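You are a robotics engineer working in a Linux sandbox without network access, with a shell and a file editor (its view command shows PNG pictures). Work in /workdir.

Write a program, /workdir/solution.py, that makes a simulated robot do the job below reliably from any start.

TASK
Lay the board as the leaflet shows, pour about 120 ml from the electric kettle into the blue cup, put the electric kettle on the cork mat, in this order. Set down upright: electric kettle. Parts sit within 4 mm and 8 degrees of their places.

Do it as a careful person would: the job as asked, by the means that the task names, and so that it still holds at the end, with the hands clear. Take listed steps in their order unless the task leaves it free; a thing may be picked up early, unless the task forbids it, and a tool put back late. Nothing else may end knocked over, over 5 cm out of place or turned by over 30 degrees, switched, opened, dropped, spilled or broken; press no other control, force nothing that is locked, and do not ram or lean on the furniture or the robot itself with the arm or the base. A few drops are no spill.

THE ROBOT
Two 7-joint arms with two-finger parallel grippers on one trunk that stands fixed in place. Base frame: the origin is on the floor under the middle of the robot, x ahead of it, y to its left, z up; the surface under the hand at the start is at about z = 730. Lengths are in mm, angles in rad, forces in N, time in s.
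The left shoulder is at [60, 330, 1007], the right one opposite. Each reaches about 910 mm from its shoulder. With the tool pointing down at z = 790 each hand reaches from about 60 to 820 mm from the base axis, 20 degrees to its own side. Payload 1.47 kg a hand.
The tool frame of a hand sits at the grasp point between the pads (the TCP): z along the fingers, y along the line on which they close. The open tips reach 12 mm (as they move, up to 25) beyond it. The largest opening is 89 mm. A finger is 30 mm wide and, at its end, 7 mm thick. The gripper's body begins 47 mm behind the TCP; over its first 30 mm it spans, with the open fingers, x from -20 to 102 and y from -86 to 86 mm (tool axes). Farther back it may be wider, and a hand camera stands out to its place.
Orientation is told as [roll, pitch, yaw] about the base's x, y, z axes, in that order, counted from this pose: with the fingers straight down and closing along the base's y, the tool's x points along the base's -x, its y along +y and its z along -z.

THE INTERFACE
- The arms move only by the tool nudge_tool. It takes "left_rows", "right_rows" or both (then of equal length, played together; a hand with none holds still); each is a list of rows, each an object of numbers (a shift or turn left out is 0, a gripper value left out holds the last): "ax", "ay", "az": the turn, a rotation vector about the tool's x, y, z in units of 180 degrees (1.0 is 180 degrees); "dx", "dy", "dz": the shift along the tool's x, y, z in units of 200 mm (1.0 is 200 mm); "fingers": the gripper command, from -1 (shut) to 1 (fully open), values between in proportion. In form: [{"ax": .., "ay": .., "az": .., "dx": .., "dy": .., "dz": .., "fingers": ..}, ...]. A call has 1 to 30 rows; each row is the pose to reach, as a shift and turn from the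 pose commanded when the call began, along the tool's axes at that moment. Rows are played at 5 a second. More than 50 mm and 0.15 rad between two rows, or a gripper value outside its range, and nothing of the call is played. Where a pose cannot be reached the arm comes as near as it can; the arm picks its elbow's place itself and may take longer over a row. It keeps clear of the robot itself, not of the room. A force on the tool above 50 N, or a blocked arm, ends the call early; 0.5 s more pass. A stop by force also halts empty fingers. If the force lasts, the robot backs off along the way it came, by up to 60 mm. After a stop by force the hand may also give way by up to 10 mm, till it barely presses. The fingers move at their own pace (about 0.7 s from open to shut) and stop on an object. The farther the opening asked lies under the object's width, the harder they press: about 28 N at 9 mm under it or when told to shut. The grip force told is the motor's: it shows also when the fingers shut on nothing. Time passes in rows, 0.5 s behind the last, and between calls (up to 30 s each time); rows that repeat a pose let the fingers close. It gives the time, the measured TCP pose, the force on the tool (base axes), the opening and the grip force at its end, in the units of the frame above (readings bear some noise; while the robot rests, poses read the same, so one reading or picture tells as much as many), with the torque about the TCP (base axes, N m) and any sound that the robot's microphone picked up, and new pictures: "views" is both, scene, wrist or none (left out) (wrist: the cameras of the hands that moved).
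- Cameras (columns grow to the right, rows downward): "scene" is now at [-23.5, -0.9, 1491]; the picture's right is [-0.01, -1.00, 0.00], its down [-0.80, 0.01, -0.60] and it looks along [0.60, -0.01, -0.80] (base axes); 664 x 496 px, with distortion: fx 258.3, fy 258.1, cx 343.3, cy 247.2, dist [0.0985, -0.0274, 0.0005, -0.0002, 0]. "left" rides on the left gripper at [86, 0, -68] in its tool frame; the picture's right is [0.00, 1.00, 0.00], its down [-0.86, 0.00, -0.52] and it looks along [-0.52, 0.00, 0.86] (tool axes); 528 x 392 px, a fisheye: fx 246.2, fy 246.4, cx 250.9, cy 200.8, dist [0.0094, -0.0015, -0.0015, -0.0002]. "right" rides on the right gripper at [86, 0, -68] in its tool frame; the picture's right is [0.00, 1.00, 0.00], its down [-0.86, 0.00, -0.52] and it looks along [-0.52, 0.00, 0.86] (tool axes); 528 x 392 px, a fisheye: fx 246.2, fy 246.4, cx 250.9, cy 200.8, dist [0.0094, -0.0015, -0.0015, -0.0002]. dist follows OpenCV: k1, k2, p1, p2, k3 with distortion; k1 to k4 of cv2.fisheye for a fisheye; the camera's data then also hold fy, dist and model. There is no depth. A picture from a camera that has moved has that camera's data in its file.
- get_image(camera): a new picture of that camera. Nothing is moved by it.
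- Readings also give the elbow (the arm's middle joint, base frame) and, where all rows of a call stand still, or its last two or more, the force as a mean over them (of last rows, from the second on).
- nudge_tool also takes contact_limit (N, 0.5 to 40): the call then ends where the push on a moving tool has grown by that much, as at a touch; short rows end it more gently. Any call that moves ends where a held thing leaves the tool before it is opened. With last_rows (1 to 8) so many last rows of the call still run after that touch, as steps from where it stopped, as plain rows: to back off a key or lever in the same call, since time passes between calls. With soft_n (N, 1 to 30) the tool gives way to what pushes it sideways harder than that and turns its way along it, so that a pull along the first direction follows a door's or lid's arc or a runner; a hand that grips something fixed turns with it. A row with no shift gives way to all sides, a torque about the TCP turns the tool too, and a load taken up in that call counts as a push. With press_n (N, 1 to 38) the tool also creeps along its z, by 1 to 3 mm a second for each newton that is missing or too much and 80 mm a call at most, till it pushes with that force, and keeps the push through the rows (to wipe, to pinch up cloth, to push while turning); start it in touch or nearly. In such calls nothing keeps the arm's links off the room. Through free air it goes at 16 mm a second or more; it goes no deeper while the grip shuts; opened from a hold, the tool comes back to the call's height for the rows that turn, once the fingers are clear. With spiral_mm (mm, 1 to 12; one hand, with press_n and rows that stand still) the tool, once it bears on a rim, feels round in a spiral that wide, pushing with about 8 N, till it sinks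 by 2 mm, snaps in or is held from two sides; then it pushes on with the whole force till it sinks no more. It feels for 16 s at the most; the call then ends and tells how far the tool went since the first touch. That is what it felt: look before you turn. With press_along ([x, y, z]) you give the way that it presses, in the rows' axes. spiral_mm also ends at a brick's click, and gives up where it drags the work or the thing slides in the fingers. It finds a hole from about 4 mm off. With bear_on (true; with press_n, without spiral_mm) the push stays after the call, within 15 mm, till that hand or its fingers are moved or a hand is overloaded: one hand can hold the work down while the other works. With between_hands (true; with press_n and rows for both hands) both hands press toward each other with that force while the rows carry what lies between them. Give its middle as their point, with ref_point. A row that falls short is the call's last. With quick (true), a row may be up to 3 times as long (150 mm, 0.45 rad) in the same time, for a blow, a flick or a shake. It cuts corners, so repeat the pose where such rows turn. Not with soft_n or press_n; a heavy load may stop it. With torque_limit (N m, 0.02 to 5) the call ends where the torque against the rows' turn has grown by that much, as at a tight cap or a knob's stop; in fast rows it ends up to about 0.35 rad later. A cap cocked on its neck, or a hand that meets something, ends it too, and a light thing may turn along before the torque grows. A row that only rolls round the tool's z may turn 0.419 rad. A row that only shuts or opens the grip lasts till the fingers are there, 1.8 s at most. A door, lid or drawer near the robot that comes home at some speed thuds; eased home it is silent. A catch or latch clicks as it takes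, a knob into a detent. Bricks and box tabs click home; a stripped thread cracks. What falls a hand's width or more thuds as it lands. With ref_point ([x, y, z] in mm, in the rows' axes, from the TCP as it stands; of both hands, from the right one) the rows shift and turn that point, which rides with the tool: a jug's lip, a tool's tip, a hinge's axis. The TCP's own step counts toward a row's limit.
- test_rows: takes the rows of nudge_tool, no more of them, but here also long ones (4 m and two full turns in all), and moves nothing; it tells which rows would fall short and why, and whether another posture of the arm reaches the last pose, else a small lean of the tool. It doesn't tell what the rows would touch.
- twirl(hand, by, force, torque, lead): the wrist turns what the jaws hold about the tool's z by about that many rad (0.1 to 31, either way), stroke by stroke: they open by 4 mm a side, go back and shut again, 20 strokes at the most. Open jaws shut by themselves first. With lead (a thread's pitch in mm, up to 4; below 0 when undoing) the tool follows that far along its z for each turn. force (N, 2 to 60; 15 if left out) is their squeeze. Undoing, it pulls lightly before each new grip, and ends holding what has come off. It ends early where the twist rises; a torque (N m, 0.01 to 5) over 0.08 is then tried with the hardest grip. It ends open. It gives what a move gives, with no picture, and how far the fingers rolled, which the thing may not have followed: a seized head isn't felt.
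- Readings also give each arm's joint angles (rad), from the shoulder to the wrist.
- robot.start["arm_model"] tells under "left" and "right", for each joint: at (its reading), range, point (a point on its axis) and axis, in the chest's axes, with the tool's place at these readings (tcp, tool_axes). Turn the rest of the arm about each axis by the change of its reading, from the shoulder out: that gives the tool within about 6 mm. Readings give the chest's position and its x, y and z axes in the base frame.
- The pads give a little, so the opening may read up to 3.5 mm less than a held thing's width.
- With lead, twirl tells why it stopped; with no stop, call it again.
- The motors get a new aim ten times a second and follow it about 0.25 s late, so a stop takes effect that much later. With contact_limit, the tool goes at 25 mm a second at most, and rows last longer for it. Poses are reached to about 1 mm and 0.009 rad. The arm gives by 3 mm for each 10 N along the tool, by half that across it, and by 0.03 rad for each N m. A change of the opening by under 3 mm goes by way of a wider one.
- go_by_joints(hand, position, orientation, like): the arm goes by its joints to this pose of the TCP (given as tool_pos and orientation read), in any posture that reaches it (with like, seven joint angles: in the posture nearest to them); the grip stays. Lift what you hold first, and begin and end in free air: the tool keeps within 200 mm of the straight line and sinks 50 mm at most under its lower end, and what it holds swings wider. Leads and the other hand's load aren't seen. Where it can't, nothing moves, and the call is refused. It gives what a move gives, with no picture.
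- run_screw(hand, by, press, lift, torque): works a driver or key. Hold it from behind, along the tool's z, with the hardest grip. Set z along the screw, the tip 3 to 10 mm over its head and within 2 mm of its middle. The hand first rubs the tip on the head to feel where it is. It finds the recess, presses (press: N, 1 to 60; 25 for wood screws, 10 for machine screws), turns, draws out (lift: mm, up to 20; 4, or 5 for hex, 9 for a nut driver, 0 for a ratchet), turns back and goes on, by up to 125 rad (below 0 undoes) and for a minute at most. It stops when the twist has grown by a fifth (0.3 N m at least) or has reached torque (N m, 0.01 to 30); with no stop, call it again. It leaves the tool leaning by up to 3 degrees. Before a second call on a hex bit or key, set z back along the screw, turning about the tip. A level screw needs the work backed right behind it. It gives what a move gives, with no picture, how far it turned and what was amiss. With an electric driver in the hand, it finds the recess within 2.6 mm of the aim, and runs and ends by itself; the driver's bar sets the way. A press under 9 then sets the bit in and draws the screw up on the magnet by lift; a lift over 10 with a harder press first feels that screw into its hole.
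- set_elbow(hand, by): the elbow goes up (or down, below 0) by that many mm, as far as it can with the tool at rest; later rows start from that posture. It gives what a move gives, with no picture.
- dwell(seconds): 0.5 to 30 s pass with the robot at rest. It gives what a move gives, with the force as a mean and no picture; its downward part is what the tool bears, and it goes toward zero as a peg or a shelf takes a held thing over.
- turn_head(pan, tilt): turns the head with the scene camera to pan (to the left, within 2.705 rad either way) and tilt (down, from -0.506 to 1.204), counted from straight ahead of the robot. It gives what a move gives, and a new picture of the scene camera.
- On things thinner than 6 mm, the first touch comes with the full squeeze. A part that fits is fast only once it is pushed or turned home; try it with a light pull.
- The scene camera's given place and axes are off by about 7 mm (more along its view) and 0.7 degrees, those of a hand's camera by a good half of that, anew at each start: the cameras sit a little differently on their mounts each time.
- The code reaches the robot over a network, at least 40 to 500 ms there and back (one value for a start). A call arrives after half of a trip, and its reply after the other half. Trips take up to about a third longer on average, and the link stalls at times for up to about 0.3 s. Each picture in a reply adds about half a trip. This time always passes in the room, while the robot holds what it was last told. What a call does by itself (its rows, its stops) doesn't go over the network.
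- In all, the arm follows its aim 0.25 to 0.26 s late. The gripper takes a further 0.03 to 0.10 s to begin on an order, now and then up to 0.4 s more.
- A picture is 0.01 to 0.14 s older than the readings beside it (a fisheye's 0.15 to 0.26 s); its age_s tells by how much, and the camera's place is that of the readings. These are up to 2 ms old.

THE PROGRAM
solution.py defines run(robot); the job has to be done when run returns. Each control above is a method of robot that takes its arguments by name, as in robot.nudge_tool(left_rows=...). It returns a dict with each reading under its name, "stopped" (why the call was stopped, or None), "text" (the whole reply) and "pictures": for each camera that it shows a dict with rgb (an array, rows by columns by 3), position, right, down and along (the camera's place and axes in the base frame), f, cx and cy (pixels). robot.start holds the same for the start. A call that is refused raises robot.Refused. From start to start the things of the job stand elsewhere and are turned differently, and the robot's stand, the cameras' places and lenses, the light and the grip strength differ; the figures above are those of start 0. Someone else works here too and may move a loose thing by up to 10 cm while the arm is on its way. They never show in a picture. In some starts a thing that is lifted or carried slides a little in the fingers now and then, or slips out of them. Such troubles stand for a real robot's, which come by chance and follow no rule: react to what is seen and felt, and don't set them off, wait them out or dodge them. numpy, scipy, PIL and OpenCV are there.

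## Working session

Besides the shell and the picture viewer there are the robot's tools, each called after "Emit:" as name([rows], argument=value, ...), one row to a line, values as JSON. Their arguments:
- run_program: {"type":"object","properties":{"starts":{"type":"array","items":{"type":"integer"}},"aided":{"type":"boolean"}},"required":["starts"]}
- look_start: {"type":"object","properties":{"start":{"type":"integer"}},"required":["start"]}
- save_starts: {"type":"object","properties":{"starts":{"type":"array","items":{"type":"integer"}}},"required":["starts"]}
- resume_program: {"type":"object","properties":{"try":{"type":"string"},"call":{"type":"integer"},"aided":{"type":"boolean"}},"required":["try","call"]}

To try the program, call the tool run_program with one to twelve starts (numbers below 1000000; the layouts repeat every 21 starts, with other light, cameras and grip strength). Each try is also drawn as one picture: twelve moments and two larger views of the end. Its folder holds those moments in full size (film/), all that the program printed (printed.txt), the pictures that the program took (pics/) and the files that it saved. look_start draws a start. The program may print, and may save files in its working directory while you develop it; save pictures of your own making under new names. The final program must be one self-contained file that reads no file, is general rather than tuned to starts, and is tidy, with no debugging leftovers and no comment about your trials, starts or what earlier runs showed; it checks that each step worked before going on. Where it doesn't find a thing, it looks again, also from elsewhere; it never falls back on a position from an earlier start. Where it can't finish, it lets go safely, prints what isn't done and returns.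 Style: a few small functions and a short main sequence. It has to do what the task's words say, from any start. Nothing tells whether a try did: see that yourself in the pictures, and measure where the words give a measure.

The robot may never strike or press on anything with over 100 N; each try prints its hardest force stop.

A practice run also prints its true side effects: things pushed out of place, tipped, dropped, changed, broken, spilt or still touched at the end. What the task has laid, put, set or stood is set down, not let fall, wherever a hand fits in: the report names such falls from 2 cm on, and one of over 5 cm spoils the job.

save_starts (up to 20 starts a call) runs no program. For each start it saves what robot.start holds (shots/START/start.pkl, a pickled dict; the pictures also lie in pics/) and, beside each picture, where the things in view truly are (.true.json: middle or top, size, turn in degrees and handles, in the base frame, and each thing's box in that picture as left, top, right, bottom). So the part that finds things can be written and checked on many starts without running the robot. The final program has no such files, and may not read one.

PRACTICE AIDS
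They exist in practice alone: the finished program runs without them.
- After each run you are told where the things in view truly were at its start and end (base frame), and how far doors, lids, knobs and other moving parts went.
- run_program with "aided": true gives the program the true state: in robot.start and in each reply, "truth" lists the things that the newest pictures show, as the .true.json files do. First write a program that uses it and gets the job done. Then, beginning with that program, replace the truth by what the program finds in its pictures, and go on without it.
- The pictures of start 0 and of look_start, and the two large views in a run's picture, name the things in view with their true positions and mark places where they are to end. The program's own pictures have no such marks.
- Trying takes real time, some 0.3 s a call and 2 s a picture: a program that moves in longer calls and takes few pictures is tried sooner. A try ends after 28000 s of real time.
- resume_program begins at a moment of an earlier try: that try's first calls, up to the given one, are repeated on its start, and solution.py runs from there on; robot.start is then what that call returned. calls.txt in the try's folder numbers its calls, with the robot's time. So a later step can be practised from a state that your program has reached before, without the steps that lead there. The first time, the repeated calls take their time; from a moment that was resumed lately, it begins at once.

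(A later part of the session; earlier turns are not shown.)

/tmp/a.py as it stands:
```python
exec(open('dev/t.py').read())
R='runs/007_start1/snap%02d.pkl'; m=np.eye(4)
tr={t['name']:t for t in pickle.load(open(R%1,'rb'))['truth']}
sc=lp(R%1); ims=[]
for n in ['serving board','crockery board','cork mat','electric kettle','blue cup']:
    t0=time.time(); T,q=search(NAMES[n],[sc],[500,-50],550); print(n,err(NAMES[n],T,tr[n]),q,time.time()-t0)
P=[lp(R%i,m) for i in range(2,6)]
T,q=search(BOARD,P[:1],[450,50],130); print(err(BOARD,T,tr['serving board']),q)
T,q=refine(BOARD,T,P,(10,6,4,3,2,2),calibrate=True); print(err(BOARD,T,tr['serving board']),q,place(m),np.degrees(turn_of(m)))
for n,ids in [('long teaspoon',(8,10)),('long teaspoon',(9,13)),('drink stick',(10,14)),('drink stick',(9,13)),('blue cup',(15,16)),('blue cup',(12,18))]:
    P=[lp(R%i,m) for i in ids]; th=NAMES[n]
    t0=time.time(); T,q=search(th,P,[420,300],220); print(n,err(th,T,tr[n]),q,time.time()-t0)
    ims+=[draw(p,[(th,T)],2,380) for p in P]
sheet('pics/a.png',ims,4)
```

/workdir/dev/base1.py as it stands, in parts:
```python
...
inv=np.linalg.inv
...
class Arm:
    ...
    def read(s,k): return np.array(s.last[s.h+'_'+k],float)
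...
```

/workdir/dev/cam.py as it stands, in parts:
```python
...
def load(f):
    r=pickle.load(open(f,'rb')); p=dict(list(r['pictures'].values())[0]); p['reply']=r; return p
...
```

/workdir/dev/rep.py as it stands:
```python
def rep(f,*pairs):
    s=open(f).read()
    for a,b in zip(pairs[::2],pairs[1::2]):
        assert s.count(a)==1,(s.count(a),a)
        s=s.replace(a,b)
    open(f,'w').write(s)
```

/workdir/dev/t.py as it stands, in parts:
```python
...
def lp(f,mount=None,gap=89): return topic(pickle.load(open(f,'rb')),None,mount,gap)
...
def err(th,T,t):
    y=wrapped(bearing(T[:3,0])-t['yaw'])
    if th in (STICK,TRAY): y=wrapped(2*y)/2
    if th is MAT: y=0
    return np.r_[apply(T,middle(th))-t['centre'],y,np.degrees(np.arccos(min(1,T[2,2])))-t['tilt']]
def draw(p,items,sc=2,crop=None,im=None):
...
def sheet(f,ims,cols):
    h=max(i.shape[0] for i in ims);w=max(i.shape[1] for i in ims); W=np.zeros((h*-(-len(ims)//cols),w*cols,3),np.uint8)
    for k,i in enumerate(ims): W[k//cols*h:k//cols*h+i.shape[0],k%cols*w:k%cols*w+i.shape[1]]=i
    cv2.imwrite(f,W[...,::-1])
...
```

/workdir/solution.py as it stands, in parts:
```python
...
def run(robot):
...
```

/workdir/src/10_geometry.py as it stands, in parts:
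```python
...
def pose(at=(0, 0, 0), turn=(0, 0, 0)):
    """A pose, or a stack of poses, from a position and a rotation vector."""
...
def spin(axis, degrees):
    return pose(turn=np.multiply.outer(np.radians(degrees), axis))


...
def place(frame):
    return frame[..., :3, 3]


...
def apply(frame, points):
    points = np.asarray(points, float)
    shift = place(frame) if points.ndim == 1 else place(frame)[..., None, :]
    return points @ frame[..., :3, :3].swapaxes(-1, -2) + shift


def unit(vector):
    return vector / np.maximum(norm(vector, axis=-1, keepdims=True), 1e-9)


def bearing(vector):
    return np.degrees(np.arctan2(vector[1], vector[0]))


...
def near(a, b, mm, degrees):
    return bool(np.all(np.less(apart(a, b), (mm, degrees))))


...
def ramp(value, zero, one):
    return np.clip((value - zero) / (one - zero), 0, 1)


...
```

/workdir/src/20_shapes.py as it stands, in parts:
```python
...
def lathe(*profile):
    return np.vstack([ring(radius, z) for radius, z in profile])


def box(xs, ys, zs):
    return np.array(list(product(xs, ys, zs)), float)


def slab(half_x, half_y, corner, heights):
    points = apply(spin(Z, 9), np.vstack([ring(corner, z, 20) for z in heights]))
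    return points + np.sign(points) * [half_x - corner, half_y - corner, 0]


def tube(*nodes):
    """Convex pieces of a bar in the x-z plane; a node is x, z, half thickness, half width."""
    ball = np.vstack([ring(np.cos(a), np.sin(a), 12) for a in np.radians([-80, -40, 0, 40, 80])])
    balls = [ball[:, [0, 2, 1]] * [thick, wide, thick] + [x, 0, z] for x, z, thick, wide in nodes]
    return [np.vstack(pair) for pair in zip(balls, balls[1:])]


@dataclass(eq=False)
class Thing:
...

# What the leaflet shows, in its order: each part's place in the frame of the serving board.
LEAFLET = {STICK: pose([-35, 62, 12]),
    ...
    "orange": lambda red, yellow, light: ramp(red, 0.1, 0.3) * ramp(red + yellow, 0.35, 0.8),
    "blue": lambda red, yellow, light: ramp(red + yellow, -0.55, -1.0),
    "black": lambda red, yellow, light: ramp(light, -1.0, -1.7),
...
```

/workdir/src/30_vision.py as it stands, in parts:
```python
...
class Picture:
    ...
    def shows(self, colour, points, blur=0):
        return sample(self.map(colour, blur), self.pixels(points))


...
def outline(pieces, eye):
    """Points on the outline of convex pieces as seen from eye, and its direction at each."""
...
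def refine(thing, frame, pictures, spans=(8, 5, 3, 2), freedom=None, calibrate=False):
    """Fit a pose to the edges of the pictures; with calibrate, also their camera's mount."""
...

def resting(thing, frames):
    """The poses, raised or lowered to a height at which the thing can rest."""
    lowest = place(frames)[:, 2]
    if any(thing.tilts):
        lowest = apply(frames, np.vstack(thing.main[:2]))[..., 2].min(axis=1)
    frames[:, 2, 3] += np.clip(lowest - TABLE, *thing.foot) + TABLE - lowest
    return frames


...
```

View /workdir/pics/a.png

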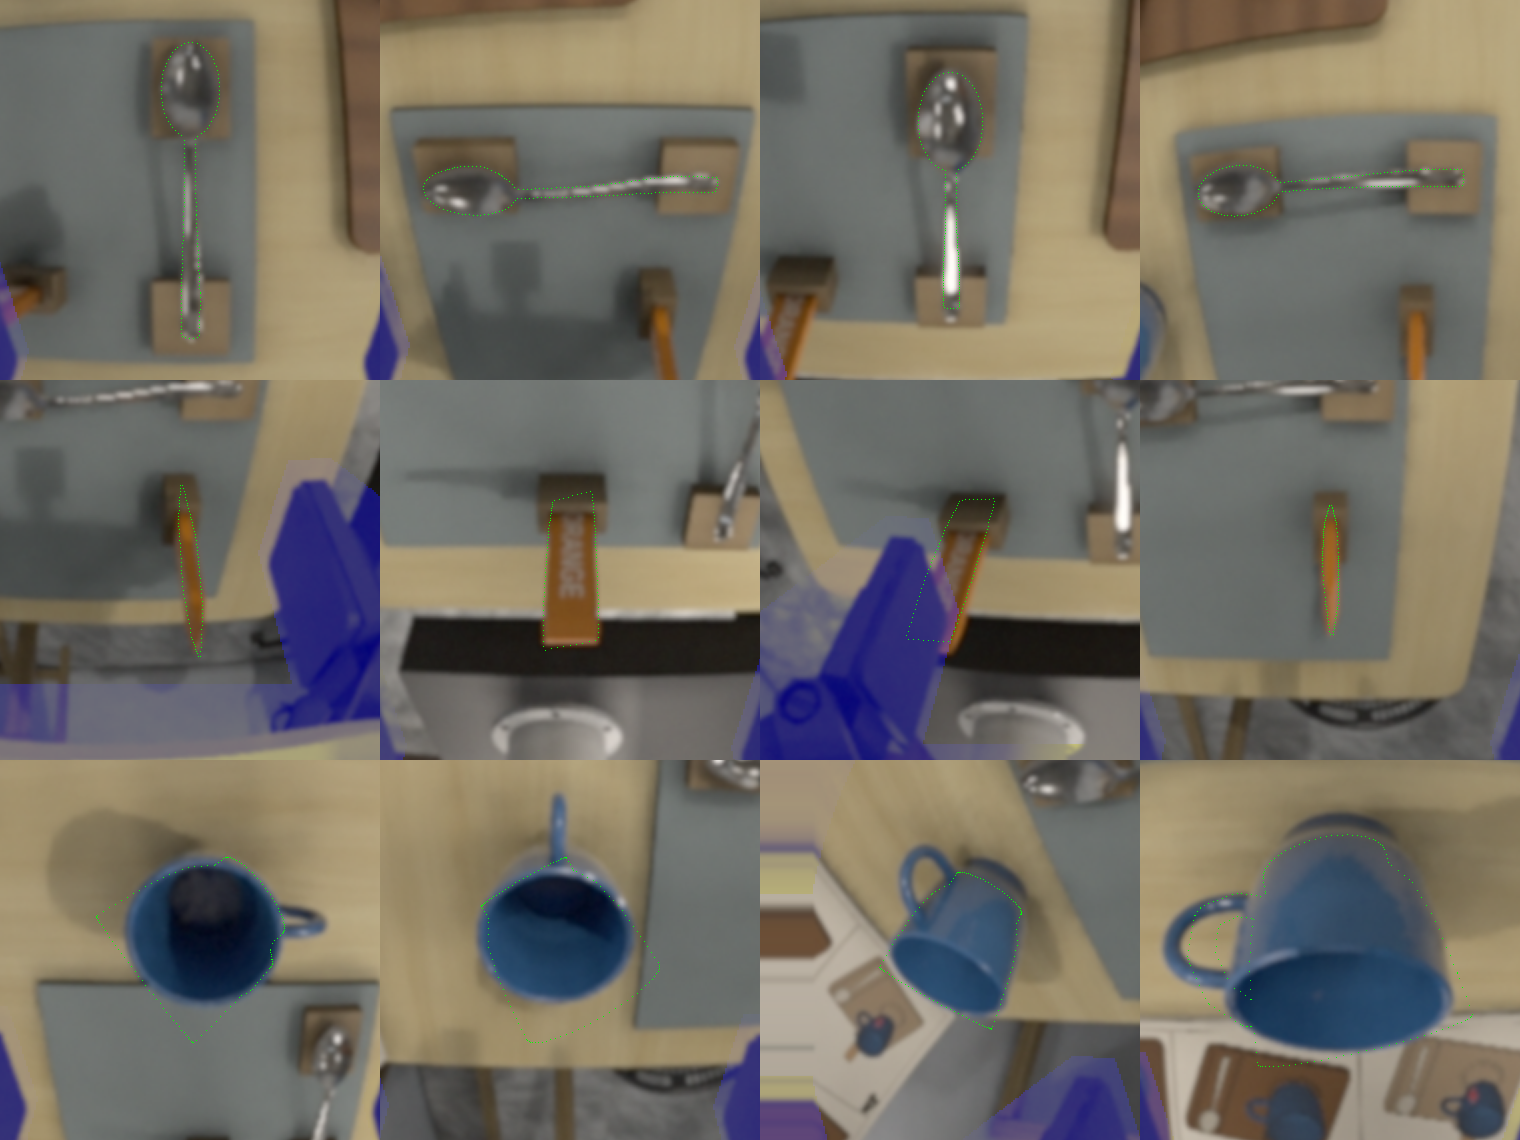

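```bash
cd /workdir; python3 - <<'E'
exec(open('dev/rep.py').read())
s=open('src/30_vision.py').read()
s=s[:s.index('def resting(')]+'''def settle(thing, frame, pictures, spans=(8, 5, 3, 2)):
    """Refine a pose, preferring one that stands level on a surface if that fits as well."""
    fits = [refine(thing, frame, pictures, spans)]
    frame = fits[0][0]
    if thing.freedom != LEVEL and frame[2, 2] > 0.985:
        middle = apply(frame, thing.middle * Z)
        for height in thing.heights:
            level = pose([*middle[:2], TABLE + height]) @ spin(Z, bearing(frame[:3, 0]))
            fits.append(refine(thing, level, pictures, (4, 3, 2), LEVEL))
    return max(fits, key=lambda fit: fit[1] - 0.05 * (fit is fits[0]))


def resting(thing, frames):
    """The poses, raised or lowered to a height at which the thing can rest."""
    lowest = place(frames)[:, 2] - TABLE
    if any(thing.tilts):
        lowest = apply(frames, np.vstack(thing.main[:2]))[..., 2].min(axis=1) - TABLE
    frames[:, 2, 3] += np.clip(lowest, min(thing.heights), max(thing.heights)) - lowest
    return frames


def guesses(thing, pictures, spot, radius):
    """Random ways for the thing to rest near spot, its main piece where its colour shows."""
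    turns = (spin(Z, RANDOM.uniform(0, 360, 1000)) @ spin(X, RANDOM.choice(thing.tilts, 1000))
             @ spin(Z, RANDOM.uniform(0, 360, 1000) * (thing is CUP)))
    frames = np.tile(resting(thing, turns), (30, 1, 1))
    frames[:, :2, 3] += spot[:2] + RANDOM.uniform(-radius, radius, (len(frames), 2))
    frames[:, 2, 3] += RANDOM.choice(thing.heights, len(frames))
    middles = apply(frames, thing.middle)
    odds = np.prod([0.01 + picture.shows(thing.colour, middles, 4) ** 3 for picture in pictures], axis=0)
    odds = np.float64(odds) * (abs(middles[:, 0] - 520) < 360) * (abs(middles[:, 1] + 50) < 620) + 1e-12
    return frames[RANDOM.choice(len(frames), 2000, replace=False, p=odds / odds.sum())]


def skin(thing, count=120):
    """Pairs of points just inside and outside the thing, where its outlines run."""
    pairs = []
    for eye in 2000 * unit(RANDOM.normal([0, 0, 1], 1, (30, 3))):
        points, along = outline(thing.main, eye)
        outward = unit(np.cross(along, points - eye))
        pairs.extend(zip(points - 2 * outward, points + 8 * outward))
    return RANDOM.choice(pairs, count, replace=False).swapaxes(0, 1)


def search(thing, pictures, spot, radius):
    """The pose near spot that explains the pictures best, and how well it does."""
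    inside, outside = skin(thing)
    middle = pose(thing.middle)

    def score(frames, blur):
        inner, outer = apply(frames, inside), apply(frames, outside)
        return sum(picture.shows(thing.colour, inner, blur) - 0.8 * picture.shows(thing.colour, outer, blur)
                   for picture in pictures).mean(axis=1)

    frames = guesses(thing, pictures, spot, radius)
    frames = frames[np.argsort(-score(frames, 4))[:40]]
    for size in np.geomspace(1.5, 0.1, 26):
        steps = RANDOM.normal(0, size, (400, 6)) * [8, 8, 8, 0.2, 0.2, 0.5] * thing.freedom
        steps[:40] = 0
        tried = np.tile(frames, (10, 1, 1)) @ middle @ pose(steps[:, :3], steps[:, 3:]) @ inv(middle)
        scores = score(resting(thing, tried), 3 if size > 0.5 else 1).reshape(10, 40)
        frames = tried.reshape(10, 40, 4, 4)[scores.argmax(axis=0), np.arange(40)]
    distinct = []
    for frame in frames[np.argsort(-scores.max(axis=0))]:
        if not any(near(frame, other, 15, 20) for other in distinct):
            distinct.append(frame)
    fits = [refine(thing, frame, pictures) for frame in distinct[:5]]
    frame = max(fits, key=lambda fit: fit[1])[0]
    fits += [refine(thing, frame @ spin(Z, turn), pictures) for turn in thing.alike]
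    return settle(thing, max(fits, key=lambda fit: fit[1])[0], pictures, (3, 2))


'''
open('src/30_vision.py','w').write(s)
s=open('src/20_shapes.py').read()
s=s[:s.index('@dataclass')]+'''LEVEL, FREE = (1, 1, 0, 0, 0, 1), (1, 1, 1, 1, 1, 1)


@dataclass(eq=False)
class Thing:
    name: str
    pieces: dict             # colour -> convex point sets, the main piece first
    freedom: tuple = LEVEL   # how freely it shifts along and turns about its own axes
    heights: tuple = (0,)    # the surfaces it may stand on, above the table
    tilts: tuple = (0,)      # how it may lean, in degrees
    alike: tuple = ()        # turns that look much the same, in degrees
    enough: float = 0.5      # the share of its outline that must be seen

    def __post_init__(self):
        self.colour, self.main = next(iter(self.pieces.items()))
        self.middle = self.main[0].mean(axis=0)


BOARD = Thing("serving board", {
    "brown": [slab(100, 85, 14, (1, 11)), box((-57, -13), (51, 73), (12, 40))],
    "hole": [box((-47, -23), (58, 66), (40,))]}, alike=(90, 180, 270))
TRAY = Thing("crockery board", {"grey": [slab(120, 95, 2, (0, 8))]}, alike=(90,), enough=0.4)
MAT = Thing("cork mat", {"cork": [lathe((90, 1), (90, 7))]})
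STICK = Thing("drink stick", {"orange": [np.vstack([
    box((-11, 11), (-3.5, 3.5), (28, 76)), box((-11, 11), (-0.6, 0.6), (0, 105))])]},
    FREE, heights=(0, 8, 12), tilts=(0, 0, 75, 90), alike=(45, 90, 135))
SPOON = Thing("teaspoon", {"steel": [
    lathe((1, 12.5), (0.7, 4), (0.25, 0.5)) * [24, 14.3, 1] + [50.5, 0, 0],
    *tube((-73, 1.5, 1.2, 4.8), (-50, 1.5, 1.2, 4.8), (-10, 9, 1.2, 3), (27, 13, 1.2, 2.5))]},
    (1, 1, 1, 0.1, 0.2, 1), heights=(0, 8, 12, 20), alike=(180,))
CUP = Thing("blue cup", {"blue": [
    lathe((25, 8), (32, 19), (36, 35), (38.5, 56), (39.8, 71.5)), lathe((25, 0.5), (25, 9)),
    *tube(*[(x, z, 3.6, 4.3) for x, z in
            [(38, 60), (52, 60), (62, 54), (66, 43), (62, 31), (50, 25), (33, 24)]])]},
    FREE, heights=(0, 8, 12), tilts=(0, 0, 15, 40, 85), alike=tuple(range(20, 360, 20)))
KETTLE = Thing("kettle", {"black": [
    lathe((48, 193), (30, 199)),
    *tube((56, 187, 13, 21), (100, 187, 12, 19), (128, 177, 11, 18), (142, 156, 12, 17),
          (143, 100, 12, 16), (134, 63, 13, 15), (110, 39, 14, 15), (90, 36, 14, 15))]},
    alike=(-30, -15, 15, 30))

'''+s[s.index('# What the leaflet'):]
s=s.replace("ramp(red + yellow, -0.55, -1.0)","ramp(red + yellow, 0, -1.1)")
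open('src/20_shapes.py','w').write(s)
E
cat >> /tmp/a.py <<'E'
ims=ims[-4:]
for s in (19,15,2,6):
    P=[lp(f'runs/004_start{s}/snap0{i}.pkl') for i in (2,3,4)]; tr={t['name']:t for t in pickle.load(open(f'runs/004_start{s}/snap02.pkl','rb'))['truth']}
    for k in range(3):
        t0=time.time(); T,q=search(CUP,P,[420,300],220); print(s,err(CUP,T,tr['blue cup']),q,time.time()-t0)
    ims+=[draw(p,[(CUP,T)],2,380) for p in P[:2]]
sheet('pics/a.png',[i[40:340,20:360] for i in ims],4)
E
python3 /tmp/a.py
```

```text
serving board [ 6.81  6.18  0.   -0.34  0.  ] 0.9740237110045372 0.4541587829589844
crockery board [ 7.   11.48  0.   -0.85  0.  ] 0.9095093984854271 0.35424327850341797
cork mat [3.88 2.81 0.   0.   0.  ] 0.8362725174460018 0.3280935287475586
electric kettle [ 3.89 -6.16  0.5  -5.22  0.  ] 0.8547008547008544 1.4439215660095215
blue cup [11.61 10.3   0.    0.6   0.  ] 0.9384117742033542 1.9164795875549316
[ 0.28 -1.94  0.   -0.42  0.  ] 0.9781650778197448
[-0.32 -0.3   0.   -0.12  0.  ] 0.9835971896609816 [ 1.17 -0.55  2.15] [-0.12  0.14 -0.22]
long teaspoon [-0.46 -0.01  0.3  -0.44  0.  ] 0.7393376772897288 0.7979493141174316
long teaspoon [-4.02  1.03 -7.7   0.39  0.  ] 0.7016387612978812 0.7862398624420166
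drink stick [-1.09  0.28  3.48 16.56  3.47] 0.7171919619912903 0.5258126258850098
drink stick [-0.04  3.28  4.5   3.7   0.  ] 0.622642838380544 0.53165602684021
blue cup [ -2.27  16.39 -13.9    0.95  22.68] 0.566978120540512 2.777266025543213
blue cup [-0.97 -0.36  0.    1.73  0.  ] 0.8500488681010749 3.0449225902557373
19 [ 0.04 -0.8   2.19  0.52  1.38] 0.8196085443064313 4.208482265472412
19 [ 0.06 -0.8   2.18  0.4   1.37] 0.8230656522803849 4.134005308151245
19 [ 0.04 -0.79  2.22  0.46  1.48] 0.8210896658549082 4.406759977340698
15 [ 0.28  1.6   1.91 -1.25 -1.88] 0.8381862383136068 5.0863587856292725
15 [ 0.27  1.62  1.95 -1.09 -1.78] 0.8366961055494865 4.160059928894043
15 [ 0.3   1.71  1.9  -0.67 -1.83] 0.8363854612518865 4.580127477645874
2 [-1.29 -0.41 -1.27  1.7   0.24] 0.7339692392336824 4.863852262496948
2 [-1.25 -0.4  -1.28  1.62  0.15] 0.7362108304453395 5.110917091369629
2 [-1.31 -0.4  -1.25  1.74  0.17] 0.7344488186723286 4.675971508026123
6 [-1.95 -4.36 -5.85  0.06 -1.81] 0.7240987304621997 4.34306526184082
6 [-2.01 -4.31 -5.75  0.22 -1.78] 0.7285191107297374 5.280144929885864
6 [-1.91 -4.33 -5.88  0.06 -1.96] 0.7256671732950535 4.6388349533081055
```

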